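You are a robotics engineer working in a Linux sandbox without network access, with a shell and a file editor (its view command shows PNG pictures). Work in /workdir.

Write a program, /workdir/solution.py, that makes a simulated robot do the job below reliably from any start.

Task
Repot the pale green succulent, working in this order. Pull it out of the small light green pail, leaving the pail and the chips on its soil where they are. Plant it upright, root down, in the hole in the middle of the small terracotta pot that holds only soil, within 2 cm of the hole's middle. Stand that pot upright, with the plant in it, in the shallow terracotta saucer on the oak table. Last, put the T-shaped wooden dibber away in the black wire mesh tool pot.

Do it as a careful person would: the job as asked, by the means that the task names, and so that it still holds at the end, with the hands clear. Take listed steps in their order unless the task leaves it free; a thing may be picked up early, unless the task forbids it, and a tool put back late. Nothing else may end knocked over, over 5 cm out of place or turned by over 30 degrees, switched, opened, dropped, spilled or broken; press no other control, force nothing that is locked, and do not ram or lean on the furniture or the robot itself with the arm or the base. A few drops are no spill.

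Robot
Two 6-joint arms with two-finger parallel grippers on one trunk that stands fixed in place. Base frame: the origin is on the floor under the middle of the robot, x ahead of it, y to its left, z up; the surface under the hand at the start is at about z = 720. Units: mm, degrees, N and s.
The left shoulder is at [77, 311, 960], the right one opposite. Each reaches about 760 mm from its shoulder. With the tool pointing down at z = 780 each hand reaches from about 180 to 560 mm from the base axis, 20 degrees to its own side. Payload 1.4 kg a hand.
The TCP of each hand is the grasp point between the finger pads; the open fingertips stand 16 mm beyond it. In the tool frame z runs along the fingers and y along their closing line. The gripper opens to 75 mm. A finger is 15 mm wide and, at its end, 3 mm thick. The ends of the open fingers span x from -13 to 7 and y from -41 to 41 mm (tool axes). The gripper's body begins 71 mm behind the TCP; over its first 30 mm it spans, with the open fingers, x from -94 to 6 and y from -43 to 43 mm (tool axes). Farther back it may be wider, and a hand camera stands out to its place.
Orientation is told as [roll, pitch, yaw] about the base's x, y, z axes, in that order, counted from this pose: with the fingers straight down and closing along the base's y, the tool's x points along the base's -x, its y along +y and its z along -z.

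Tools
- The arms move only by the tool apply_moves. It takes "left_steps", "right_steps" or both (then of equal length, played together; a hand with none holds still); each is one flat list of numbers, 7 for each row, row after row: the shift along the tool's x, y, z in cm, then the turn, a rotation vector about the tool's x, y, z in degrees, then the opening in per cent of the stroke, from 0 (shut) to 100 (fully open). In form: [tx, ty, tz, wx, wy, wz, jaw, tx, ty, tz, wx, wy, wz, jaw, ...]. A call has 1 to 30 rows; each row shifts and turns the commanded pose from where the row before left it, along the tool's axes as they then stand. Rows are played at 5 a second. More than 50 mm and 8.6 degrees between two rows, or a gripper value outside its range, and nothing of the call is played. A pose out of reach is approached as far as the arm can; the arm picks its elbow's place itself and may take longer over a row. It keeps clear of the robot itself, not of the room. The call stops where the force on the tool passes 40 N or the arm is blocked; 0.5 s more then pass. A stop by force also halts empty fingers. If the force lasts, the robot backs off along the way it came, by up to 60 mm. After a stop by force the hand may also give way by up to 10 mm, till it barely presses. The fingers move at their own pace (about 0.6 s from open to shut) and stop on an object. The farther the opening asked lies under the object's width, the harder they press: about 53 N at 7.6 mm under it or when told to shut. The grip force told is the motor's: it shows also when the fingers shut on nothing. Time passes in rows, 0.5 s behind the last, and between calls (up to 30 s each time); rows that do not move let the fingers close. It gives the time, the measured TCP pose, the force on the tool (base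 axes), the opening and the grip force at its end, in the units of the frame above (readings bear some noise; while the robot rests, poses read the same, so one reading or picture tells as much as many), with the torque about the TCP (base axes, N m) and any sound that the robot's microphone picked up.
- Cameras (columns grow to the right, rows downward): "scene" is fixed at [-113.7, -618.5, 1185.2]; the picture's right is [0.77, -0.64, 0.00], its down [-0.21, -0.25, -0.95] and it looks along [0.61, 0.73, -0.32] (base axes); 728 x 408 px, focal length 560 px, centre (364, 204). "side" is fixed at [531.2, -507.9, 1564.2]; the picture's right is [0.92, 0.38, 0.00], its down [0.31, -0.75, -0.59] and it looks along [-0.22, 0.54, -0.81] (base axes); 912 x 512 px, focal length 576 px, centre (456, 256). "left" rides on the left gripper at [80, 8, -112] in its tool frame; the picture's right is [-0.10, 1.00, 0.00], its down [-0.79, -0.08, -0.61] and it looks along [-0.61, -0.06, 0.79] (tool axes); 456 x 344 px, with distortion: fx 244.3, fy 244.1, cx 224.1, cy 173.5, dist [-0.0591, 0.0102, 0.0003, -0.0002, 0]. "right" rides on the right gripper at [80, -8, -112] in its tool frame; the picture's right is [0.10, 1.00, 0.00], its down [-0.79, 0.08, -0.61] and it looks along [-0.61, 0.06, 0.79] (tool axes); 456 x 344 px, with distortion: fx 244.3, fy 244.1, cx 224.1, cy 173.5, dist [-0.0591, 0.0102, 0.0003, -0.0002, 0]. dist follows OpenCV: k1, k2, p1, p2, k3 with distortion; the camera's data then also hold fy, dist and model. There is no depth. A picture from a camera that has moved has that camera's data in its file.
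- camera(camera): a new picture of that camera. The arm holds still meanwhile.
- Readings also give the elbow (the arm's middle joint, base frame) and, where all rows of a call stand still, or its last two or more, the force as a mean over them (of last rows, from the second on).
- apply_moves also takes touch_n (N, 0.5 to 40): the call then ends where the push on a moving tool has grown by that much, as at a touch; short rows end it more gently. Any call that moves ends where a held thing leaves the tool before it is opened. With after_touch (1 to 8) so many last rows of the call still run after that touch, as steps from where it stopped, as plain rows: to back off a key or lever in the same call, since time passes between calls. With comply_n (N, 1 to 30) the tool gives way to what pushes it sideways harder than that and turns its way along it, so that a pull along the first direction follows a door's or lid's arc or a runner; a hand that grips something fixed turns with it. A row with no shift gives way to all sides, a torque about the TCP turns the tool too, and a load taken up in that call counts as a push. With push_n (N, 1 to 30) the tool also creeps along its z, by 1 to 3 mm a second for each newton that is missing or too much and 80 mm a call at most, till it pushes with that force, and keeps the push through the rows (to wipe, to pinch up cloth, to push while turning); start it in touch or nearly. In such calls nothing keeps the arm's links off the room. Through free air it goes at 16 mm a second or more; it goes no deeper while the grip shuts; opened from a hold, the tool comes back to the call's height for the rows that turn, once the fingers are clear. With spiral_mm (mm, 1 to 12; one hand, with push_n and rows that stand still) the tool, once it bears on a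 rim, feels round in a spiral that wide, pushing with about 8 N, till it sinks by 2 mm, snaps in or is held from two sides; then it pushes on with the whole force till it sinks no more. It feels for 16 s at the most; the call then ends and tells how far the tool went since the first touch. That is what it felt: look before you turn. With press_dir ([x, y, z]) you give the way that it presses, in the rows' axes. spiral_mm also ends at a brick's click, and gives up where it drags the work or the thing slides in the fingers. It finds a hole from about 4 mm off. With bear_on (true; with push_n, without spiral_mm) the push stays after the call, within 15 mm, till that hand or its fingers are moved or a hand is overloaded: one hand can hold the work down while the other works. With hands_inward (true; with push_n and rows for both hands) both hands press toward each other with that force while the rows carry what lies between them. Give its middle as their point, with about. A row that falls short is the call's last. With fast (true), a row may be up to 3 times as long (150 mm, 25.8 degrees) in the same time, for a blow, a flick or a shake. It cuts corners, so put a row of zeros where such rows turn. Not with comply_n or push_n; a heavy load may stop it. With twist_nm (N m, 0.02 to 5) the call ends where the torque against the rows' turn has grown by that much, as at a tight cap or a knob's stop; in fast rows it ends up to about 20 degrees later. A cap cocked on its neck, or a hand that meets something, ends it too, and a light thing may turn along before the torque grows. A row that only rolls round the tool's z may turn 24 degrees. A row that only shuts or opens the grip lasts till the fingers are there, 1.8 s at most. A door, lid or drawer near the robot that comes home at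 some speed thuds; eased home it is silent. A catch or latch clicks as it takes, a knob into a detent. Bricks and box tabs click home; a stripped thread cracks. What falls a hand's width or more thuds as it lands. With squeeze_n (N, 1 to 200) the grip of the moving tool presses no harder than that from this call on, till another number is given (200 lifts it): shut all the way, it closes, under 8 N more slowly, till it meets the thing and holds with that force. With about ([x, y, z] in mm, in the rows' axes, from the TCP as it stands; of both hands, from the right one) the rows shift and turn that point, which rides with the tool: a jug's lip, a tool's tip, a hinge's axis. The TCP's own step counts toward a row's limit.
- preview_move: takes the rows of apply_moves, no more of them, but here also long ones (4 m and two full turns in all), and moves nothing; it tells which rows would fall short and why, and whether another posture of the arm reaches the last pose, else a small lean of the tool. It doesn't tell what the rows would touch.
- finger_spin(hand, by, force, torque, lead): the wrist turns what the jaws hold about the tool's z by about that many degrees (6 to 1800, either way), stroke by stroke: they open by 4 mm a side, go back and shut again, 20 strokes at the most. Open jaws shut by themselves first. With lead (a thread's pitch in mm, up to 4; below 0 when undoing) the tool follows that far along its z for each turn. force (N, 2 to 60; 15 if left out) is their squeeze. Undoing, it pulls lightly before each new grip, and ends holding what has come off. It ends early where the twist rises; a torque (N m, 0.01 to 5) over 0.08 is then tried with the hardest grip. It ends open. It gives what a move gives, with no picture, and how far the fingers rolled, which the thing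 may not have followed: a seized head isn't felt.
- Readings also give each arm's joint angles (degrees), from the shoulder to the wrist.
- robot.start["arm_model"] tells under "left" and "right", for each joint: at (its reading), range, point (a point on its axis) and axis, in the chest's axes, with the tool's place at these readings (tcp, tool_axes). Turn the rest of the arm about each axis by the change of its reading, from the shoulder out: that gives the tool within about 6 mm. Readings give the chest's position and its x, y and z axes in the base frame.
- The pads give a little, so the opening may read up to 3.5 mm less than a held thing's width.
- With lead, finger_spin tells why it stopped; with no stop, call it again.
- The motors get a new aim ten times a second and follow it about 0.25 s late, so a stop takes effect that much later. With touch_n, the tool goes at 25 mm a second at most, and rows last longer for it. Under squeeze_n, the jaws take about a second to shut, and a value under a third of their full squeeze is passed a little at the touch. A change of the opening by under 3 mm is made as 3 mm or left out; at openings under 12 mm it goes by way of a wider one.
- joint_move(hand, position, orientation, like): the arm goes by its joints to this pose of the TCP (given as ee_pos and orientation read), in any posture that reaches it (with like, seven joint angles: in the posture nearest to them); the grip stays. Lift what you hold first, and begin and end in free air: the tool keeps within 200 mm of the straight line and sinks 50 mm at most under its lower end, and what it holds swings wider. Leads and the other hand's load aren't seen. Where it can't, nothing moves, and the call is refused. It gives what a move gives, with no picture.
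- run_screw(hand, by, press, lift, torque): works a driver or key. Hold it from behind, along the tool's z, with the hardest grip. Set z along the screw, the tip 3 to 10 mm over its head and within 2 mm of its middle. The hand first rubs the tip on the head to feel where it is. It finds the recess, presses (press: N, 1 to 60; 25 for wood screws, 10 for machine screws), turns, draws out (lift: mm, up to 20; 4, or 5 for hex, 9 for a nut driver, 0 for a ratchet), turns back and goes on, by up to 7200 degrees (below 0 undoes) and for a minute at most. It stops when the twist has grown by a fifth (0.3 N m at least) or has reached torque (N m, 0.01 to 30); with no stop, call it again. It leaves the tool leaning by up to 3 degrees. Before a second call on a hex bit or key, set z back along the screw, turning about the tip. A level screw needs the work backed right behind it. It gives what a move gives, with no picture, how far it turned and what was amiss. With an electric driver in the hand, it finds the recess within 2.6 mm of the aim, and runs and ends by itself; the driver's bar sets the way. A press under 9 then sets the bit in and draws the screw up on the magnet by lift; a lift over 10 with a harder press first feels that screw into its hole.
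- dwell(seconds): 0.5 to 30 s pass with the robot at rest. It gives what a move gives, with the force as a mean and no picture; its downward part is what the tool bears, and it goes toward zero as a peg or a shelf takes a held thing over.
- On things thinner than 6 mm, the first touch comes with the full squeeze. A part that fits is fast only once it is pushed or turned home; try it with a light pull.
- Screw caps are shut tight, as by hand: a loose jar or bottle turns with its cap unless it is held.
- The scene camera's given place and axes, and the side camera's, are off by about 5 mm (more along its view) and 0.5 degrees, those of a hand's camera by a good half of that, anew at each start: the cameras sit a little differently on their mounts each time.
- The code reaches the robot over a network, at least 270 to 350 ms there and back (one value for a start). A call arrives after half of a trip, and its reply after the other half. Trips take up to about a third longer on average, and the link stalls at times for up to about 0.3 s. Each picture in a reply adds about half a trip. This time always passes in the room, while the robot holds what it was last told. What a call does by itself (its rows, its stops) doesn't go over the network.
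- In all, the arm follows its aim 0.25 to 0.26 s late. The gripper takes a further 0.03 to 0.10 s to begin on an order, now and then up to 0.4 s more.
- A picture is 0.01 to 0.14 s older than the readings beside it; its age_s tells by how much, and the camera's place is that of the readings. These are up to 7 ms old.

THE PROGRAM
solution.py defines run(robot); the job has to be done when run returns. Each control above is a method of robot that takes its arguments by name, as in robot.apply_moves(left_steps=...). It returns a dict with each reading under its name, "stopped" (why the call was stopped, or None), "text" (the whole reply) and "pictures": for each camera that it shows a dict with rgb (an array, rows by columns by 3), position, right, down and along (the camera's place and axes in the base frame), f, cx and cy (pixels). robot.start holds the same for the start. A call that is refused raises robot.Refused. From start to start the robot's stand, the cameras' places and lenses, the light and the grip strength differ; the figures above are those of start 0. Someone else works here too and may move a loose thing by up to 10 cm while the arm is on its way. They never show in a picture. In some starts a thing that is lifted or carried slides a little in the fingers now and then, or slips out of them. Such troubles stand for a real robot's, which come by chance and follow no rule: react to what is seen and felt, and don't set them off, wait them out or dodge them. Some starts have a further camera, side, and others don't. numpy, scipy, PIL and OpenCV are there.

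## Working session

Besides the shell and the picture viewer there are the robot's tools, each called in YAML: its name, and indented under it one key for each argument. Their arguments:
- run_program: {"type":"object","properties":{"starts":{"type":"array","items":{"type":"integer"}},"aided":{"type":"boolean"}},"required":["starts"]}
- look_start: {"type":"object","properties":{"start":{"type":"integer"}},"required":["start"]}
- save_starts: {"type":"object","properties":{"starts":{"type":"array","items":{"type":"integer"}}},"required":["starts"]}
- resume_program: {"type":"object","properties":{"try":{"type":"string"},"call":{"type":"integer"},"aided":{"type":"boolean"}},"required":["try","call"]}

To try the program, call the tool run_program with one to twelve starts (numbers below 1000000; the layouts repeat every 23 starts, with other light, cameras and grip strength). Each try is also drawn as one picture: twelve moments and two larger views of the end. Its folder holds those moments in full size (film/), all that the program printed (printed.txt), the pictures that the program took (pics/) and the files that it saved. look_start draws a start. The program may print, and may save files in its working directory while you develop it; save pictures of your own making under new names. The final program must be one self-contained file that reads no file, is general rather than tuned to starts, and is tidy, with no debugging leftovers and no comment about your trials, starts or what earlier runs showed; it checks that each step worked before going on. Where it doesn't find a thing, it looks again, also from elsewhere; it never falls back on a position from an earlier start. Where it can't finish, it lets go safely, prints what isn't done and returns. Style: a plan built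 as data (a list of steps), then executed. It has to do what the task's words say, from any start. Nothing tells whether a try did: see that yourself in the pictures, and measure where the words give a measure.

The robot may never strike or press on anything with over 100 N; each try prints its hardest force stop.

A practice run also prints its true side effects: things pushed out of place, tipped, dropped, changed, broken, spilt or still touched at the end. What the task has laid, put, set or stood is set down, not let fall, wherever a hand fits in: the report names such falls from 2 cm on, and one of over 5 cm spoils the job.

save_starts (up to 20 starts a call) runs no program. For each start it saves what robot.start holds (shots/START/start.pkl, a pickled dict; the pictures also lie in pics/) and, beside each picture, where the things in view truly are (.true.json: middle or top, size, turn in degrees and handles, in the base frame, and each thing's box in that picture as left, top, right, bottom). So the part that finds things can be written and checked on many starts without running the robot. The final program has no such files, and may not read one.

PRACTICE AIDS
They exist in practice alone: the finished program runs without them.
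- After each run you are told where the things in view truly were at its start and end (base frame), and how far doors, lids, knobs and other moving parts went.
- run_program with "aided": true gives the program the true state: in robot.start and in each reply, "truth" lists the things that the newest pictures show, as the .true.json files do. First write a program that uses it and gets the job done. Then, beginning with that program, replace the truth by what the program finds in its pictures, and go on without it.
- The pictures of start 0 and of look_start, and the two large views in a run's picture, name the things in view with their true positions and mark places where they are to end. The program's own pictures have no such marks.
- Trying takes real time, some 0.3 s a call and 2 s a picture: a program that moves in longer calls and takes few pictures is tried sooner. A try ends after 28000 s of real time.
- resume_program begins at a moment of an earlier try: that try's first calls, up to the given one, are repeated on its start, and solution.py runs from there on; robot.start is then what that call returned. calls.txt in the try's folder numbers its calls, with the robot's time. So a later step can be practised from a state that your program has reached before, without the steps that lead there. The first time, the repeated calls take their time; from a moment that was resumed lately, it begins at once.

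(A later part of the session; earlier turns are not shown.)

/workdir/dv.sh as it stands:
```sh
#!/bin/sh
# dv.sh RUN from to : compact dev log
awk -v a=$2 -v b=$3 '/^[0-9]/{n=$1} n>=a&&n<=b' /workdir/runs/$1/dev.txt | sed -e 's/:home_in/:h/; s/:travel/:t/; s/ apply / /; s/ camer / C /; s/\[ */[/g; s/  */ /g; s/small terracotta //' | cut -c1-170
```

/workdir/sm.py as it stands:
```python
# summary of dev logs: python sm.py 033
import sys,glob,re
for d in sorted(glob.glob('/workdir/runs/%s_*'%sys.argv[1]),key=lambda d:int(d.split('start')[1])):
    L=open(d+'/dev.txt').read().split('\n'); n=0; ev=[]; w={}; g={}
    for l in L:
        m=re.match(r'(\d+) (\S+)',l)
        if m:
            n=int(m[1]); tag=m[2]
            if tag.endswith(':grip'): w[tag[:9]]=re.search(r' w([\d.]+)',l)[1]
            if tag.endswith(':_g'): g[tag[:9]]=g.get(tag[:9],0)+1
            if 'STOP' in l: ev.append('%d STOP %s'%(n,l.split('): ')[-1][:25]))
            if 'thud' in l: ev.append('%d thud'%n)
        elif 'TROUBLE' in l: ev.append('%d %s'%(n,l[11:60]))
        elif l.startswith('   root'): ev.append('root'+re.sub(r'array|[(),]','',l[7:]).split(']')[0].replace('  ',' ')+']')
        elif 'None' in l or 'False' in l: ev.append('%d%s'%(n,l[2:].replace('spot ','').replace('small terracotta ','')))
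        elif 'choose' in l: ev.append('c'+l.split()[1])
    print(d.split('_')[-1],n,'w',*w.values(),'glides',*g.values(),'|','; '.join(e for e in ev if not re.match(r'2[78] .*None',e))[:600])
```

```bash
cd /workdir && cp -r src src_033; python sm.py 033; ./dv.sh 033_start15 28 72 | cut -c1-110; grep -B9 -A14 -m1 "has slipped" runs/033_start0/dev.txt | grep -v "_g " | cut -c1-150
```

```text
start0 147 w 22.0 70.3 8.4 glides 2 13 4 2 | root [ 1.6 -4.5 -0.5]; root [-3.7 -2.  1.2]; c0; 88 STOP the held thing left the t; 89 the pot has slipped out of the fingers; 92 planted pot None; c0; 100 planted pot None; c1; c0
start3 115 w 22.3 70.2 8.4 glides 5 5 2 5 | root [-2.4 0.5 0.8]; c0; c1; c0
start6 106 w 21.8 70.1 8.4 glides 2 2 2 2 | root [ 0. 0. -0.]; c0; c1; c0
start9 121 w 22.0 70.1 8.4 glides 2 10 2 2 | root [ 0.4 -0.5 -0.1]; root [-2.1 -0.  0.6]; c0; c1; c0
start12 110 w 22.0 70.0 8.4 glides 2 5 2 2 | root [-1.7 1.  0.5]; 60 rosette None; c0; c1; c0
start13 109 w 22.0 70.4 8.4 glides 2 2 2 2 | root [ 2.2 -1. -0.5]; 57 rosette None; c0; c1; c0
start14 110 w 21.9 70.0 8.3 glides 2 5 2 2 | root [-0.8 0.5 0.2]; c0; c1; c0
start15 180 w 22.1 glides 2 42 | root [ 4.8 -2.5 -1.2]; root [-11.2 -0.1  5.3]; 73 the left hand doesn't get to its place; root [-1.3 -0.  0.4]; root [ 7. -1.5 -1.5]; root [-11.6  0.9  5.6]; 114 the left hand doesn't get to its place; 117 pot None; 121 pot None; 125 pot None; 127 the small terracotta pot can't be made out from c; 129 pot None; 133 pot None; 137 pot None; 139 the small terracotta pot can't be made out from c; 141 pot None; 145 pot None; 149 pot None; 151 the small terracotta pot can't be made out from c; 153 pot None; 157 pot None; 161 pot None; 162 STOP the held thing left the t; 163 the succulent has slipped
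start16 109 w 21.9 70.7 8.3 glides 2 2 5 2 | root [ 0.4 -1. -0.1]; c0; c1; c0
start17 110 w 21.9 70.3 8.4 glides 2 5 2 2 | root [ 1.7 0.5 -0.5]; c0; c1; c0
28 pull_plant:h:t:move l t79 [484.6 208.4 859. ] w74.8 f[0 0 2]
29 pull_plant:h:shoot C l
 spot green pail [495.5 200.3 721.2]
 rosette (array([-4.1, 0.2]), 25)
30 pull_plant:h:t:move l t82 [489.9 200.7 820. ] w45.9 f[5 -1 -1]
31 pull_plant:h:shoot C l
 spot green pail [495.6 197.8 721.2]
 glide to [489.9 197.4 797.7]
32 pull_plant:_g l t85 [488.2 198.4 808.7] w45.9 f[-2 0 2]
33 pull_plant:_g l t87 [490.1 197.4 798.3] w45.9 f[-1 1 2]
34 pull_plant:relax l t88 [489.7 197.8 798.6] w45.9 f[2 1 0]
35 pull_plant:grip l t92 [491.6 199.2 799.4] w22.1 f[1 0 0]
36 pull_plant:grip l t93 [491.8 199.1 799.4] w22.1 f[0 0 0]
37 pull_plant:shift l t97 [491. 199.2 838.8] w22.1 f[-1 0 -3] SOUND heard: pop
38 plant:h:t:move l t102 [349.8 2.7 855.6] w21.8 f[0 1 3]
39 plant:h:shoot C l pail(499,199,752,0,-88.0) plant(352,0,828,3,-160.0)
 spot pot [344.4 -1.3 721.2]
40 plant:h:t:move l t105 [345.9 -2.1 842.4] w21.8 f[0 0 2]
41 plant:h:shoot C l plant(348,-5,814,3,-162.0)
 spot pot [344.4 -1. 721.2]
 root (array([4.8, -2.5, -1.2]), array([0. , -6.6, -0. ]))
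 glide to [349.4 -2.7 832.9]
42 plant:_g l t107 [348.5 -2.1 838.8] w21.8 f[-3 3 0]
43 plant:_g l t108 [349.5 -2.9 836.2] w21.8 f[-1 1 1]
44 plant:_g l t110 [350.2 -1.2 847.1] w21.8 f[1 -1 -2]
45 plant:_g l t112 [347.5 -1.2 838.6] w21.8 f[0 -1 2]
46 plant:_g l t114 [348. -1.9 829.5] w21.8 f[-5 6 1]
47 plant:_g l t115 [350.8 -1.3 845.6] w21.8 f[0 0 -2]
48 plant:_g l t117 [347.1 -0.9 837.2] w21.8 f[1 1 1]
49 plant:_g l t119 [346.3 0.1 829.4] w21.8 f[-2 3 0]
50 plant:_g l t120 [349.4 -2.7 845.9] w21.8 f[1 -1 -3]
51 plant:_g l t122 [347.9 -1.9 838. ] w21.8 f[-1 0 2]
52 plant:_g l t124 [348.9 -2. 833. ] w21.8 f[1 -1 3]
53 plant:lower l t125 [349. -2.3 829. ] w21.8 f[0 -1 2]
54 plant:lower l t127 [350.1 -3.6 826.4] w21.6 f[-1 -1 4]
55 plant:lower l t128 [351.4 -5.5 825.3] w21.4 f[0 -1 3]
56 plant:lower l t129 [353.3 -7.5 823.6] w21.4 f[0 0 4]
57 plant:shift l t131 [352.7 -6.9 835.9] w21.4 f[0 1 -3]
58 plant:h:t:move l t133 [350.4 -2.9 856.8] w21.3 f[-1 0 -2]
59 plant:h:shoot C l plant(347,-1,830,18,-164.0)
 spot pot [346.4 -0.7 721.2]
60 plant:h:t:move l t135 [350.7 -1.9 843. ] w21.3 f[-1 0 0]
61 plant:h:shoot C l plant(346,-1,817,18,-164.0)
 spot pot [346.2 0.9 721.2]
 root (array([-11.2, -0.1, 5.3]), array([-0.1, 16.8, 0.1]))
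 glide to [349.3 1.3 830.4]
62 plant:_g l t138 [346.9 2.9 835.8] w21.3 f[2 -2 -2]
63 plant:_g l t140 [350. -0.1 836.8] w21.3 f[0 0 2]
64 plant:_g l t141 [348.7 2.2 843.7] w21.3 f[0 0 -2]
65 plant:_g l t143 [346.9 3.7 833.8] w21.3 f[-1 0 1]
66 plant:_g l t145 [346.4 5. 826.2] w21.3 f[-4 3 1]
67 plant:_g l t146 [349.9 1.8 843.8] w21.3 f[0 -1 -3]
68 plant:_g l t148 [347.4 3.4 834.3] w21.3 f[0 0 2]
69 plant:_g l t150 [347.1 2.4 829.2] w21.3 f[-1 1 1]
70 plant:_g l t151 [349.2 2. 843.6] w21.3 f[0 0 -2]
71 plant:_g l t153 [347. 4.1 834.4] w21.3 f[1 0 1]
72 plant:_g l t155 [346.8 4.2 827.2] w21.3 f[-2 3 1]
83 take_pot:shoot camer r plant(401,-4,781,0,-145.0) pot(401,0,753,0,-87.0)
   spot planted pot [399.5   2.2 720.7]
84 take_pot:relax apply r t187 [397.1   0.8 782.1] w74.9 f[-1  1  1]
85 take_pot:grip apply r t190 [397.3   0.2 782.1] w70.3 f[-2 -2 -1]
86 take_pot:grip apply r t191 [397.3   0.2 782.1] w70.3 f[-3 -3  0]
87 take_pot:move apply r t193 [390.5  -3.6 820.8] w70.3 f[ 1  0 -6]
88 stand_pot:home_in:travel:move apply r t196 [ 345.5 -123.3  827.5] w0.0 f[-1  1  0] STOP stopped in row 8 (right hand): the held thing left the tool
89 stand_pot:home_in:travel:move joint r t197 [ 345.4 -123.1  827.5] w0.0 f[ 0  0 -1]
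   TROUBLE the pot has slipped out of the fingers
90 back_off:shift apply r t200 [ 338.5 -126.   861.8] w0.0 f[ 1  0 -2]
91 stands_in_saucer:travel:move apply r t202 [ 306.7 -174.7  912.3] w74.9 f[2 2 0]
92 stands_in_saucer:shoot camer r plant(362,-56,781,0,-131.0) pot(360,-53,753,0,-85.0)
   spot saucer [ 336.  -160.   720.7]
   spot planted pot None
93 stands_in_saucer:travel:move apply r t204 [ 303.5 -177.1  941.6] w74.9 f[-1  0 -2]
94 stands_in_saucer:shoot camer r
   spot saucer [ 335.9 -159.8  720.7]
   spot planted pot [353.2 -56.8 728.7]
95 stands_in_saucer:travel:move apply r t208 [ 311.4 -171.5  879.9] w74.9 f[0 0 2]
96 stands_in_saucer:shoot camer r
   spot saucer [ 335.6 -159.5  720.7]
   spot planted pot [351.2 -58.  728.7]
   choose 0 room 88
```

```bash
cd /workdir && ls && wc -l src/*.py && cat src/p1_geometry.py src/p5_arm.py
```

```text
a1.py
ba.pkl
ba.py
body.py
cache.py
camlib.py
dev_head.py
dev_ids.py
dev_tail.py
dv.sh
e18.py
exp1.py
exp2.py
exp3.py
exp4.py
exp5.py
exp6.py
exp_head.py
jl.py
lib0.py
lib1.py
mk.sh
mont.py
off.py
pics
reach.py
runs
shots
sm.py
solution.py
src
src_030
src_033
start0
summ.py
t1.py
t10.py
t11.py
t12.py
t13.py
t14.py
t15.py
t16.py
t17.py
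t18.py
t19.py
t2.py
t20.py
t21.py
t22.py
t3.py
t30.py
t31.py
t32.py
t33.py
t34.py
t35.py
t36.py
t37.py
t38.py
t4.py
t5.py
t6.py
t7.py
t8.py
t9.py
tmp
v1.py
v10.py
v11.py
v12.py
v13.py
v14.py
v15.py
v16.py
v17.py
v18.py
v19.py
v2.py
v20.py
v3.py
v4.py
v5.py
v6.py
v7.py
v8.py
v9.py
  125 src/p1_geometry.py
  274 src/p2_camera.py
  210 src/p3_things.py
   97 src/p4_shapes.py
  203 src/p5_arm.py
  348 src/p6_job.py
 1257 total
"""Repot the succulent, stand its pot in the saucer and put the dibber away.

Lengths are in mm and angles in degrees; poses are 4 x 4 matrices in the base frame.
The arms' readings are some degrees off, so each arm first calibrates itself from the
pictures of its own camera. Every thing is then measured again just before it is touched.
"""
import contextlib
import itertools
from dataclasses import dataclass
from typing import Callable

import cv2
import numpy as np
from scipy import ndimage
from scipy.optimize import least_squares
from scipy.spatial.transform import Rotation

# ------------------------------------------------------------------------------ geometry

UP = np.array([0.0, 0.0, 1.0])
FINGERS_DOWN = np.diag([-1.0, 1.0, -1.0])


def unit(v):
    return v / np.maximum(np.linalg.norm(v, axis=-1, keepdims=True), 1e-9)


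def turn(vector):
    """The rotation matrix of a rotation vector."""
    return cv2.Rodrigues(np.radians(np.asarray(vector, float)))[0]


def turn_of(matrix):
    return Rotation.from_matrix(matrix).as_rotvec(degrees=True)


def heading(angle):
    return np.array([np.cos(np.radians(angle)), np.sin(np.radians(angle)), 0.0])


def bearing(vector):
    return np.degrees(np.arctan2(vector[1], vector[0]))


def pose(position=(0.0, 0.0, 0.0), axes=np.eye(3)):
    frame = np.eye(4)
    frame[:3, :3], frame[:3, 3] = axes, position
    return frame


def inverse(frame):
    return pose(-frame[:3, :3].T @ frame[:3, 3], frame[:3, :3].T)


def carry(frame, points):
    return np.asarray(points, float) @ frame[:3, :3].T + frame[:3, 3]


def moved(frame, shift):
    return pose(frame[:3, 3] + shift, frame[:3, :3])


def apart(one, other):
    """The distance between two poses as seen from above."""
    return np.linalg.norm((one - other)[:2, 3])


def subdivided(frames, length, angle):
    """The poses after the first along straight lines through frames, in steps no larger than given."""
    steps = []
    for before, after in zip(frames, frames[1:]):
        shift, swing = after[:3, 3] - before[:3, 3], turn_of(after[:3, :3] @ before[:3, :3].T)
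        count = 1 + int(max(np.linalg.norm(shift) / length, np.linalg.norm(swing) / angle))
        steps += [pose(before[:3, 3] + share * shift, turn(share * swing) @ before[:3, :3])
                  for share in np.arange(1, count + 1) / count]
    return steps


def tool_axes(azimuth, lean=0.0, roll=0.0):
    """Fingers down, rolled about the vertical, then leant so that they point toward azimuth."""
    return turn(UP * azimuth) @ turn([0, -lean, 0]) @ turn(UP * roll) @ FINGERS_DOWN


class Chain:
    """Forward and inverse kinematics of one arm, in terms of its joint readings."""

    def __init__(self, start, side):
        model = start["arm_model"][side]
        chest = pose(start["chest position"], np.array(start["chest axes"]).T)
        self.used = [i for i, (low, high) in enumerate(model["range"]) if high > low]
        self.home = np.array(model["at"])[self.used]
        self.limits = np.array(model["range"])[self.used]
        self.points = carry(chest, model["point"])[self.used]
        self.axes = unit(np.array(model["axis"])[self.used] @ chest[:3, :3].T)
        axes = Rotation.from_matrix(np.array(model["tool_axes"]).T).as_matrix()
        self.tool = chest @ pose(model["tcp"], axes)

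    def links(self, joints):
        """The tool's pose, and each joint's axis and a point on it."""
        frame, axes, points = np.eye(4), [], []
        for axis, point, angle in zip(self.axes, self.points, joints - self.home):
            axes.append(frame[:3, :3] @ axis)
            points.append(carry(frame, point))
            rotation = turn(axis * angle)
            frame = frame @ pose(point - rotation @ point, rotation)
        return frame @ self.tool, np.array(axes), np.array(points)

    def forward(self, joints):
        return self.links(joints)[0]

    def solve(self, target, joints, margin=0.0):
        """The joints nearest to a pose, and how far they leave the tool from it."""
        low, high = self.limits[:, 0] + margin, self.limits[:, 1] - margin
        for _ in range(40):
            frame, axes, points = self.links(joints)
            error = np.r_[target[:3, 3] - frame[:3, 3],
                          3 * turn_of(target[:3, :3] @ frame[:3, :3].T)]
            if np.abs(error).max() < 0.01:
                break
            slopes = np.c_[np.radians(np.cross(axes, frame[:3, 3] - points)), 3 * axes].T
            step = np.linalg.solve(slopes.T @ slopes + 0.02 * np.eye(6), slopes.T @ error)
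            joints = np.clip(joints + step * min(1, 20 / np.abs(step).max()), low, high)
        return joints, np.abs(error).max()


# ------------------------------------------------------------------------------ moving an arm


def eased(count):
    """Shares of a way, one for each row, that begin and end slowly."""
    shares = np.linspace(0, 1, count + 1)[1:]
    return shares - 0.1 * np.sin(2 * np.pi * shares)


class Trouble(Exception):
    """A step did not go as planned."""


@dataclass(frozen=True)
class Load:
    """A thing to carry: the opening that clears it, those that hold it, the squeeze, and boxes around it."""
    name: str
    open: float
    widths: tuple
    squeeze: float
    boxes: tuple


class Arm:
    """One arm, moved by true poses. Friction makes each joint trail its aim, so the aim leads."""

    PLAY = np.array([0.22, 0.7, 0.6, 0.45, 0.3, 0.35])
    ROWS_A_SECOND = 5
    JOINT_SPEED = 25.0

    def __init__(self, robot, side):
        self.robot, self.side = robot, side
        self.optics = Optics(robot.start, side)
        self.chain = self.optics.chain
        self.shoulder = self.chain.points[0]
        self.joints = self.chain.home
        self.leads = np.array([-self.PLAY, self.PLAY])
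        self.jaw = STROKE
        self.aim = self.load = self.load_pose = self.gripped_at = None
        self.note(robot.start)

    @property
    def tool(self):
        return self.optics.tool_at(self.joints)

    def note(self, reply):
        axes = Rotation.from_euler("xyz", reply[f"{self.side}_orientation"], degrees=True).as_matrix()
        self.joints = self.chain.solve(pose(reply[f"{self.side}_ee_pos"], axes @ FINGERS_DOWN), self.joints)[0]
        self.opening = reply[f"{self.side}_gripper_width"]

    # Poses

    def outward(self, position):
        return heading(bearing(position - self.shoulder))

    def facing(self, position, lean=0.0, roll=0.0):
        """A pose whose fingers lean away from the shoulder."""
        return pose(position, tool_axes(bearing(position - self.shoulder), lean, roll))

    def upright(self, position):
        """An upright frame whose x points away from the shoulder."""
        return pose(position, turn(UP * bearing(position - self.shoulder)))

    def holding(self, place):
        """The tool's pose that has the load at place."""
        return place @ inverse(self.load_pose)

    def reaches(self, target):
        near = np.array([bearing(target[:3, 3] - self.shoulder), 35, 90, 55, 90, 0])
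        return self.optics.joints_for(target, near, margin=3)[1] < 0.1

    def within_reach(self, target):
        """The pose, drawn toward the shoulder as far as it has to be."""
        nearer = (moved(target, -back * self.outward(target[:3, 3])) for back in range(0, 200, 10))
        return next(filter(self.reaches, nearer), target)

    # Moves

    def anchor(self):
        """Commands the pose that the arm is in, so that the commanded pose is known."""
        self.aim = self.chain.forward(self.joints)
        angles = Rotation.from_matrix(self.aim[:3, :3] @ FINGERS_DOWN).as_euler("xyz", degrees=True)
        self.note(self.robot.joint_move(hand=self.side, position=self.aim[:3, 3].tolist(),
                                        orientation=angles.tolist()))

    def play(self, aims, **options):
        """Sends commanded poses as rows."""
        aims = subdivided([self.aim, *aims], 45, 8)
        for first in range(0, len(aims), 30):
            batch, rows = [self.aim] + aims[first:first + 30], []
            for before, after in zip(batch, batch[1:]):
                step = inverse(before) @ after
                rows += [*step[:3, 3] / 10, *turn_of(step[:3, :3]), 100 * self.jaw / STROKE]
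            reply = self.robot.apply_moves(**{f"{self.side}_steps": [float(x) for x in rows]}, **options)
            self.note(reply)
            self.aim = batch[-1]
            if reply["stopped"] or "out of reach" in reply["text"]:
                self.anchor()
                self.check_grip()
                raise Trouble(f"the {self.side} arm was stopped: {reply['stopped'] or 'out of reach'}")
            self.check_grip()

    def path(self, targets, speed):
        """The joints at each row, along straight lines through the targets, easing in and out."""
        frames = [self.tool] + subdivided([self.tool, *targets], 8, 2)
        joints, seconds = [self.joints], [0.0]
        for before, after in zip(frames, frames[1:]):
            solved, miss = self.optics.joints_for(after, joints[-1])
            if miss > 3:
                raise Trouble(f"the {self.side} arm can't reach {after[:3, 3].round()}")
            seconds.append(seconds[-1] + max(np.linalg.norm((after - before)[:3, 3]) / speed,
                                             np.abs(solved - joints[-1]).max() / self.JOINT_SPEED))
            joints.append(solved)
        times = seconds[-1] * eased(2 + int(self.ROWS_A_SECOND * seconds[-1]))
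        return np.array([np.interp(times, seconds, column) for column in np.transpose(joints)]).T

    def lead(self):
        return self.chain.solve(self.aim, self.joints)[0] - self.joints

    def move(self, *targets, speed=120):
        """Moves through the targets, and learns from where the joints come to rest."""
        lead, last = self.lead(), self.joints
        rising, travel, aims = np.zeros(6, int), np.zeros(6), []
        for joints in self.path(targets, speed):
            moving = np.abs(joints - last) > 0.06
            now_rising = np.where(moving, joints > last, rising)
            travel = travel * (now_rising == rising) + moving * np.abs(joints - last)
            rising, last = now_rising, np.where(moving, joints, last)
            lead = np.where(moving, self.leads[rising, range(6)], lead)
            aims.append(self.chain.forward(joints + lead))
        self.play(aims + aims[-1:])
        self.leads[rising, range(6)] += 0.3 * np.clip(self.lead() - lead, -0.5, 0.5) * (travel > 1)

    def shift(self, shift, speed):
        self.move(moved(self.tool, shift), speed=speed)

    def nudge(self, shift):
        """Shifts the commanded pose gently, leaving the leads as they are."""
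        self.play([moved(self.aim, share * shift) for share in eased(2 + int(np.linalg.norm(shift) / 2.5))])

    def glide(self, target, way, tolerance):
        """Comes to a pose along a way; the second half makes up for the error of the first."""
        for _ in range(4):
            self.move(moved(target, -way / 2), speed=15)
            self.nudge((target - self.tool)[:3, 3])
            if np.linalg.norm((target - self.tool)[:3, 3]) < tolerance:
                return
            self.move(moved(target, -way), speed=30)
        raise Trouble(f"the {self.side} hand doesn't get to its place")

    def lower(self, most):
        """Goes on downward till something bears the hand or its load."""
        start = self.tool[2, 3]
        for depth in np.arange(4, most + 4, 4):
            self.nudge(-4 * UP)
            if self.tool[2, 3] > start - depth + 5:
                return
        raise Trouble(f"the {self.side} hand met nothing on its way down")

    def relax(self):
        """Takes the leads back, so that the arm neither presses nor creeps on."""
        lead, rest = self.lead(), self.leads.mean(0)
        self.play([self.chain.forward(self.joints + lead + share * (rest - lead)) for share in (0.4, 0.8, 1)])

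    # The hand

    def set_jaw(self, opening, squeeze=200):
        self.jaw = float(np.clip(opening, 0, STROKE))
        self.play([self.aim] * (2 if squeeze == 200 else 6), squeeze_n=squeeze)

    def grip(self, load, place):
        """Shuts the fingers on a thing whose own frame is at place."""
        with contextlib.suppress(Trouble):  # fingers that glance off a leaf count as a stop
            self.set_jaw(0, load.squeeze)
        self.play([self.aim] * 2)
        least, most = load.widths
        if not least < self.opening < most:
            self.set_jaw(load.open)
            raise Trouble(f"the fingers didn't get a good hold of the {load.name}")
        self.load, self.load_pose, self.gripped_at = load, inverse(self.tool) @ place, self.tool

    def check_grip(self):
        if self.load and self.opening < self.load.widths[0] / 2:
            name, self.load = self.load.name, None
            raise Trouble(f"the {name} has slipped out of the fingers")

    def release(self):
        load, self.load = self.load, None
        self.set_jaw(load.open)

    def shoot(self):
        """A picture from the hand's camera, taken once the arm is at rest."""
        for _ in range(3):
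            picture = self.robot.camera(camera=self.side)["pictures"][self.side]
            shot = Shot(picture, self.optics, self.joints, self.opening)
            if np.linalg.norm((shot.tool - self.tool)[:3, 3]) < 2:
                break
            self.play([self.aim])
        for box in self.load.boxes if self.load else ():
            shot.mask_held(carry(self.load_pose, list(itertools.product(*box))))
        return shot
```

```bash
cd /workdir && cat src/p6_job.py
```

```text
# ------------------------------------------------------------------------------ the job

# Places to look from: position of the tool, lean, roll and opening.
LOOKOUTS = {
    "right": [((330, -200, 1000), 10, 0, 0), ((330, -60, 1000), 15, 0, 0), ((400, -200, 980), 0, 0, 0),
              ((400, -100, 960), 0, -40, 75), ((400, -130, 960), 20, 40, 75), ((390, -150, 940), -10, -60, 75)],
    "left": [((330, 330, 1000), 10, 0, 0), ((340, 150, 1000), 10, 0, 0), ((340, 0, 1000), 10, 0, 0),
             ((380, 0, 930), 0, 30, 75), ((360, 40, 940), 15, -10, 75), ((420, 170, 950), 10, -45, 75)]}
PARKING = {"right": (280, -330, 1000), "left": (280, 330, 1000)}

# Heights over the table.
CRUISE = 190.0
ROOT_IN_PAIL, ROOT_IN_POT, POT_SOIL, SAUCER_FLOOR = 28.0, 35.0, 56.0, 8.0
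BETWEEN_LEAVES = 59.0
PLANTED_LEAVES = LEAF_HEIGHT + ROOT_IN_POT - ROOT_IN_PAIL

# Each load's frame lies at its lower end: the root's tip, the pot's foot, the dibber's point.
HELD_PLANT = Load("succulent", 44, (19, 25), 10, (((-24, 24), (-26, 26), (30, 45)), ((-5, 5), (-5, 5), (0, 30))))
HELD_POT = Load("pot", STROKE, (64, 74), 60, (((-30, 30), (-34, 34), (0, 70)),))
HELD_DIBBER = Load("dibber", 25, (6, 14), 45, (((-DIBBER_LENGTH, 0), (-8, 8), (-6, 6)),))

# Ways to take the dibber's shaft, in its own frame, the best first: the fingers lean toward the point.
DIBBER_HOLDS = [pose([along, 0, 0], turn([tilt, 0, 0]) @ turn([0, -lean, 0]) @ tool_axes(azimuth)) @ pose([0, 0, -10])
                for azimuth, along in ((180, 33), (0, 22)) for lean in (20, 8) for tilt in (0, -8, 8, -16, 16)]

# Ways to stand it in the mesh pot: the pose of its point, near the wall that the handle leans away from.
DIBBER_STANDS = [pose(axes=turn(UP * azimuth)) @ pose([-aside, 0, 11], turn(UP * 180) @ turn([0, slope, 0]))
                 for slope, aside in ((68, 24), (60, 28)) for azimuth in (0, 20, -20, 40, -40, 60, -60, 80, -80, 100, -100)]

ATTEMPTS = 8


class Job:
    """The arms, what is known of the table, and the steps of the work."""

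    def __init__(self, robot):
        self.arms = {side: Arm(robot, side) for side in ("right", "left")}
        self.troubles = (Trouble, robot.Refused)
        self.table = None
        self.growth = []
        self.places = {}

    # Looking and travelling

    def survey(self):
        """Calibrates both arms, and finds the table's height and the things on it."""
        right, left = self.arms.values()
        shots = []
        for arm in (right, left):
            arm.anchor()
            for position, lean, roll, arm.jaw in LOOKOUTS[arm.side]:
                arm.move(arm.facing(np.array(position, float), lean, roll))
                shots.append(arm.shoot())
            calibrate_mount(arm.optics, [shot for shot in shots if shot.optics is arm.optics])
            if arm is right:
                arm.move(arm.facing(np.array(PARKING[arm.side], float)))
        for shot in shots:
            shot.locate()
            shot.mask_gripper()
        spots = calibrate_joints([right.optics, left.optics], shots)
        level = table_height(spots)
        feet = [find_vessel(shot, vessel, level) for shot in shots for vessel in (PAIL, POT, SAUCER, MESH_POT)]
        self.table = np.median([level] + [foot[2] for foot in feet if foot is not None])
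        for thing, arm in ((PAIL, left), (POT, left), (SAUCER, right), (MESH_POT, right), (DIBBER, right)):
            any(self.spot(shot, thing) for shot in reversed(shots) if shot.optics is arm.optics)
        for place in self.places.values():
            spots = spots[np.linalg.norm(spots[:, :2] - place[:2, 3], axis=1) > 55]
        self.growth = tall_growth(spots, self.table)

    def spot(self, shot, thing, raised=0.0):
        """Whether the shot shows the thing. If so, its place is noted."""
        place = thing.find(shot, self.table + raised, self.places.get(thing))
        if place is not None:
            self.places[thing] = place
        return place is not None

    def travel(self, arm, target, cruise=CRUISE):
        """Goes to a pose, over the tops of all things unless it is close by."""
        far = apart(target, arm.tool) > 20 or np.linalg.norm(turn_of((inverse(arm.tool) @ target)[:3, :3])) > 30
        high = [moved(end, max(self.table + cruise - end[2, 3], 0) * UP) for end in (arm.tool, target) if far]
        arm.move(*map(arm.within_reach, high), target, speed=120 if far else 50)

    def overlook(self, arm, place, height, aside=0.0):
        """A pose from which the hand's camera looks down on a place."""
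        return arm.within_reach(arm.facing(carry(arm.upright(place[:3, 3]), [-height / 6, aside, height]), 8))

    def search(self, arm, thing):
        """Looks for a thing around where it last was, then from all lookouts."""
        positions = [np.array(position, float) for position, *_ in LOOKOUTS[arm.side]]
        if thing in self.places:
            positions[:0] = carry(arm.upright(self.places[thing][:3, 3]),
                                  [(-back, side, CRUISE + 20) for back, side in ((50, 0), (70, 80), (70, -80), (150, 0))])
        for position in positions:
            self.travel(arm, arm.within_reach(arm.facing(position, 10)))
            if self.spot(arm.shoot(), thing):
                return
        raise Trouble(f"the {thing.name} is nowhere to be seen")

    def locate(self, arm, thing):
        if thing not in self.places:
            self.search(arm, thing)
        return self.places[thing]

    def home_in(self, arm, thing, hover, cruise=CRUISE):
        """Takes the hand to hover(place) till the thing is seen to be at that place.

        Returns the place as measured from there, and the shot."""
        for _ in range(3):
            expected = self.locate(arm, thing)
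            self.travel(arm, hover(expected), cruise)
            shot = arm.shoot()
            if not self.spot(shot, thing):
                self.search(arm, thing)
            elif apart(self.places[thing], expected) < 10:
                return self.places[thing], shot
            if apart(self.places[thing], expected) > 20:
                raise Trouble(f"the {thing.name} has been moved")
        raise Trouble(f"the {thing.name} can't be made out from close by")

    def room(self, tool, opening, vessels):
        """How far the hand at a pose keeps from the tall plants and from the vessels."""
        posts = self.growth + [(*self.places[vessel][:2, 3], vessel.radius, self.table + vessel.top)
                               for vessel in vessels if vessel in self.places]
        x, y, radius, top = np.array(posts).T[..., None]
        points = carry(tool, hand_points(opening)).T
        return np.maximum(np.hypot(points[0] - x, points[1] - y) - radius, points[2] - top).min()

    def choose(self, arm, poses, rise, opening, vessels):
        """Which of the poses leaves the hand room enough, or the most, and can be come down to."""
        rooms = [min(self.room(tool, opening, vessels), 10) if arm.reaches(tool) and arm.reaches(moved(tool, rise * UP))
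                 else -np.inf for tool in poses]
        if max(rooms) < -10:
            raise Trouble(f"there is no way in for the {arm.side} hand")
        return np.argmax(rooms)

    def park(self, arm):
        self.travel(arm, arm.facing(np.array(PARKING[arm.side], float)))

    # The succulent

    def pull_plant(self, arm):
        pail, shot = self.home_in(arm, PAIL, lambda place: arm.within_reach(
            arm.facing(place[:3, 3] + 140 * UP - 10 * arm.outward(place[:3, 3]), 7, 30)))
        rosette = find_rosette(shot, pail[:3, 3], LEAF_HEIGHT)
        if rosette is None:
            raise Trouble("the succulent isn't to be seen in the pail")

        def grasp(place):
            tips = pose([0, 0, BETWEEN_LEAVES], tool_axes(0, 25))
            return place @ rosette @ tips @ pose([-FINGER_FRONT, 0, -FINGERTIP])

        arm.jaw, way = 46, -26 * UP
        pail, shot = self.home_in(arm, PAIL, lambda place: moved(grasp(place), -way))
        pail = pose(fit_vessel(shot, PAIL, pail[:3, 3])[0] - 1.2 * UP)
        arm.glide(grasp(pail), way, 2.4)
        arm.relax()
        arm.grip(HELD_PLANT, pail @ rosette @ pose([-2.0, 0.8, ROOT_IN_PAIL - 1]))
        arm.shift(40 * UP, speed=20)

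    def plant(self, arm):
        def root_over(place, height):
            return arm.holding(arm.upright(place[:3, 3] + height * UP))

        for aside in [np.zeros(3)] * 2 + [3 * heading(angle) for angle in range(0, 360, 60)]:
            shots = []
            for height in (POT_SOIL + 28, POT_SOIL + 16):
                pot, shot = self.home_in(arm, POT, lambda place: root_over(place, height))
                shots.append(shot)
            sighted = sight_root(shots, arm.load_pose)
            if sighted is not None:
                arm.load_pose = sighted
            pot = pose(fit_vessel(shot, POT, pot[:3, 3])[0])
            arm.glide(root_over(moved(pot, aside), POT_SOIL + 3), -13 * UP, 1.6)
            arm.lower(40)
            height = (arm.tool @ arm.load_pose - pot)[2, 3]
            if height < (POT_SOIL + ROOT_IN_POT) / 2:
                break
            arm.shift(12 * UP, speed=25)
        else:
            raise Trouble("the root doesn't find the hole")
        arm.relax()
        if fit_vessel(arm.shoot(), PLANTED_POT, pot[:3, 3])[1] < 0.3:
            raise Trouble("the pot isn't under the succulent")
        arm.release()
        arm.shift(24 * UP, speed=25)

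    def is_planted(self, arm):
        arm.jaw, self.places[PLANTED_POT] = STROKE, self.locate(arm, POT)
        for height in (140, 170, 120):
            self.travel(arm, self.overlook(arm, self.locate(arm, POT), height))
            shot = arm.shoot()
            if self.spot(shot, PLANTED_POT):
                self.places[POT] = self.places[PLANTED_POT]
                rosette = find_rosette(shot, self.places[POT][:3, 3], PLANTED_LEAVES)
                if rosette is not None and apart(rosette, pose()) < 15:
                    return True
        return False

    # The pot

    def take_pot(self, arm):
        def grasp(place, lean, back=0.0, up=0.0):
            return arm.upright(place[:3, 3]) @ pose([-3 - back, 0, 60 + up], tool_axes(0, lean))

        arm.jaw, leans = STROKE, (15, 25, 35, 45)
        lean = leans[self.choose(arm, [grasp(self.locate(arm, PLANTED_POT), lean) for lean in leans], 50, STROKE, [MESH_POT])]
        self.home_in(arm, PLANTED_POT, lambda place: grasp(place, lean, 34, 45))
        pot, _ = self.home_in(arm, PLANTED_POT, lambda place: grasp(place, lean, 34))
        arm.glide(grasp(pot, lean), 34 * arm.outward(pot[:3, 3]), 3.0)
        if not self.spot(arm.shoot(), PLANTED_POT) or apart(self.places[PLANTED_POT], pot) > 8:
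            raise Trouble("the pot isn't between the fingers")
        arm.relax()
        arm.grip(HELD_POT, arm.upright(self.places[PLANTED_POT][:3, 3]))
        arm.move(arm.holding(arm.upright(pot[:3, 3] + (SAUCER.height + 20) * UP)), speed=50)

    def stand_pot(self, arm):
        def foot_over(place, height):
            return arm.holding(arm.upright(place[:3, 3] + height * UP))

        saucer, _ = self.home_in(arm, SAUCER, lambda place: foot_over(place, SAUCER.height + 18), cruise=0)
        arm.move(foot_over(saucer, SAUCER_FLOOR + 10), speed=30)
        arm.lower(28)
        arm.relax()
        if self.spot(arm.shoot(), SAUCER) and apart(self.places[SAUCER], saucer) > 15:
            raise Trouble("the saucer isn't under the pot")
        arm.release()
        arm.shift(12 * UP - 32 * arm.outward(saucer[:3, 3]), speed=30)

    def stands_in_saucer(self, arm):
        arm.jaw = STROKE
        for height in (190, 220, 160):
            self.travel(arm, self.overlook(arm, self.locate(arm, SAUCER), height))
            shot = arm.shoot()
            self.spot(shot, SAUCER)
            if self.spot(shot, PLANTED_POT, SAUCER_FLOOR) and apart(self.places[PLANTED_POT], self.places[SAUCER]) < 35:
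                return True
        return False

    # The dibber

    def take_dibber(self, arm):
        arm.jaw, dibber = STROKE, self.locate(arm, DIBBER)
        hold = DIBBER_HOLDS[self.choose(arm, [dibber @ hold for hold in DIBBER_HOLDS], 105, HELD_DIBBER.open,
                                        [MESH_POT, SAUCER, PLANTED_POT])]
        dibber, _ = self.home_in(arm, DIBBER, lambda place: moved(place @ hold, 105 * UP))
        arm.set_jaw(HELD_DIBBER.open)
        arm.move(moved(dibber @ hold, 45 * UP), speed=60)
        arm.glide(moved(dibber @ hold, 8 * UP), -30 * UP, 3.5)
        if not DIBBER.shows(arm.shoot(), dibber):
            raise Trouble("the dibber isn't between the fingers")
        arm.lower(24)
        arm.grip(HELD_DIBBER, dibber @ pose([DIBBER_LENGTH, 0, -1]))
        arm.shift(40 * UP, speed=60)

    def stow_dibber(self, arm):
        mesh, _ = self.home_in(arm, MESH_POT, lambda place: self.overlook(arm, place, CRUISE + 10, aside=60))
        stands = [arm.upright(mesh[:3, 3]) @ stand for stand in DIBBER_STANDS]
        stand = stands[self.choose(arm, [arm.holding(stand) for stand in stands], 115, HELD_DIBBER.open,
                                   [SAUCER, PLANTED_POT])]
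        over = pose(mesh[:3, 3] + (MESH_POT.height + 25) * UP, stand[:3, :3])
        arm.move(arm.within_reach(moved(arm.tool, 20 * UP)), arm.within_reach(arm.holding(over)))
        arm.move(arm.holding(stand), speed=50)
        if MESH_POT.is_gone(arm.shoot(), mesh):
            arm.move(arm.within_reach(arm.holding(over)), speed=50)
            raise Trouble("the mesh pot isn't around the dibber")
        arm.release()
        arm.move(arm.tool @ pose([0, 0, -50]), speed=80)

    def is_stowed(self, arm):
        arm.jaw = STROKE
        for aside in (0, 60, -60):
            self.travel(arm, self.overlook(arm, self.locate(arm, MESH_POT), 220, aside))
            shot = arm.shoot()
            self.spot(shot, MESH_POT)
            if DIBBER.stands_in(shot, MESH_POT, self.places[MESH_POT]):
                return True
        return False

    # Carrying out a step

    def back_off(self, arm):
        """Gets the hand, and what it holds, clear of whatever they are at."""
        with contextlib.suppress(*self.troubles):
            if arm.tool[2, 3] < self.table + 130:
                arm.shift(35 * (UP if arm.load else -arm.tool[:3, 2]), speed=30)

    def put_back(self, arm):
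        """Sets a held thing down where it was taken from."""
        with contextlib.suppress(*self.troubles):
            self.travel(arm, moved(arm.gripped_at, 20 * UP))
            arm.lower(40)
            arm.relax()
            arm.release()
        self.back_off(arm)

    def carry_out(self, step):
        """Does a step, and tries again after trouble. Returns whether it is seen to be done."""
        arm, taken, done = self.arms[step.side], False, False
        for _ in range(ATTEMPTS):
            try:
                if not arm.load:
                    done = taken and step.check(self, arm)
                    if done:
                        break
                    step.take(self, arm)
                taken = True
                step.put(self, arm)
            except self.troubles as trouble:
                print(f"Setback: {trouble}.")
                self.back_off(arm)
        if arm.load:
            self.put_back(arm)
        return done


@dataclass(frozen=True)
class Step:
    """A thing is taken with one hand, put at its goal, and then checked to be there."""
    text: str
    side: str
    take: Callable
    put: Callable
    check: Callable


PLAN = [
    Step("move the succulent from the pail into the small pot", "left", Job.pull_plant, Job.plant, Job.is_planted),
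    Step("stand the pot in the saucer", "right", Job.take_pot, Job.stand_pot, Job.stands_in_saucer),
    Step("put the dibber into the mesh pot", "right", Job.take_dibber, Job.stow_dibber, Job.is_stowed),
]


def run(robot):
    job, steps = Job(robot), list(PLAN)
    try:
        job.survey()
        while steps:
            step = steps[0]
            done = job.carry_out(step)
            if done:
                steps.pop(0)
            if not (done and steps and steps[0].side == step.side):
                job.park(job.arms[step.side])
            if not done:
                break
    except job.troubles as trouble:
        print(f"Stopped: {trouble}.")
    print("Not done: " + "; ".join(step.text for step in steps) + "." if steps else "The job is done.")
```

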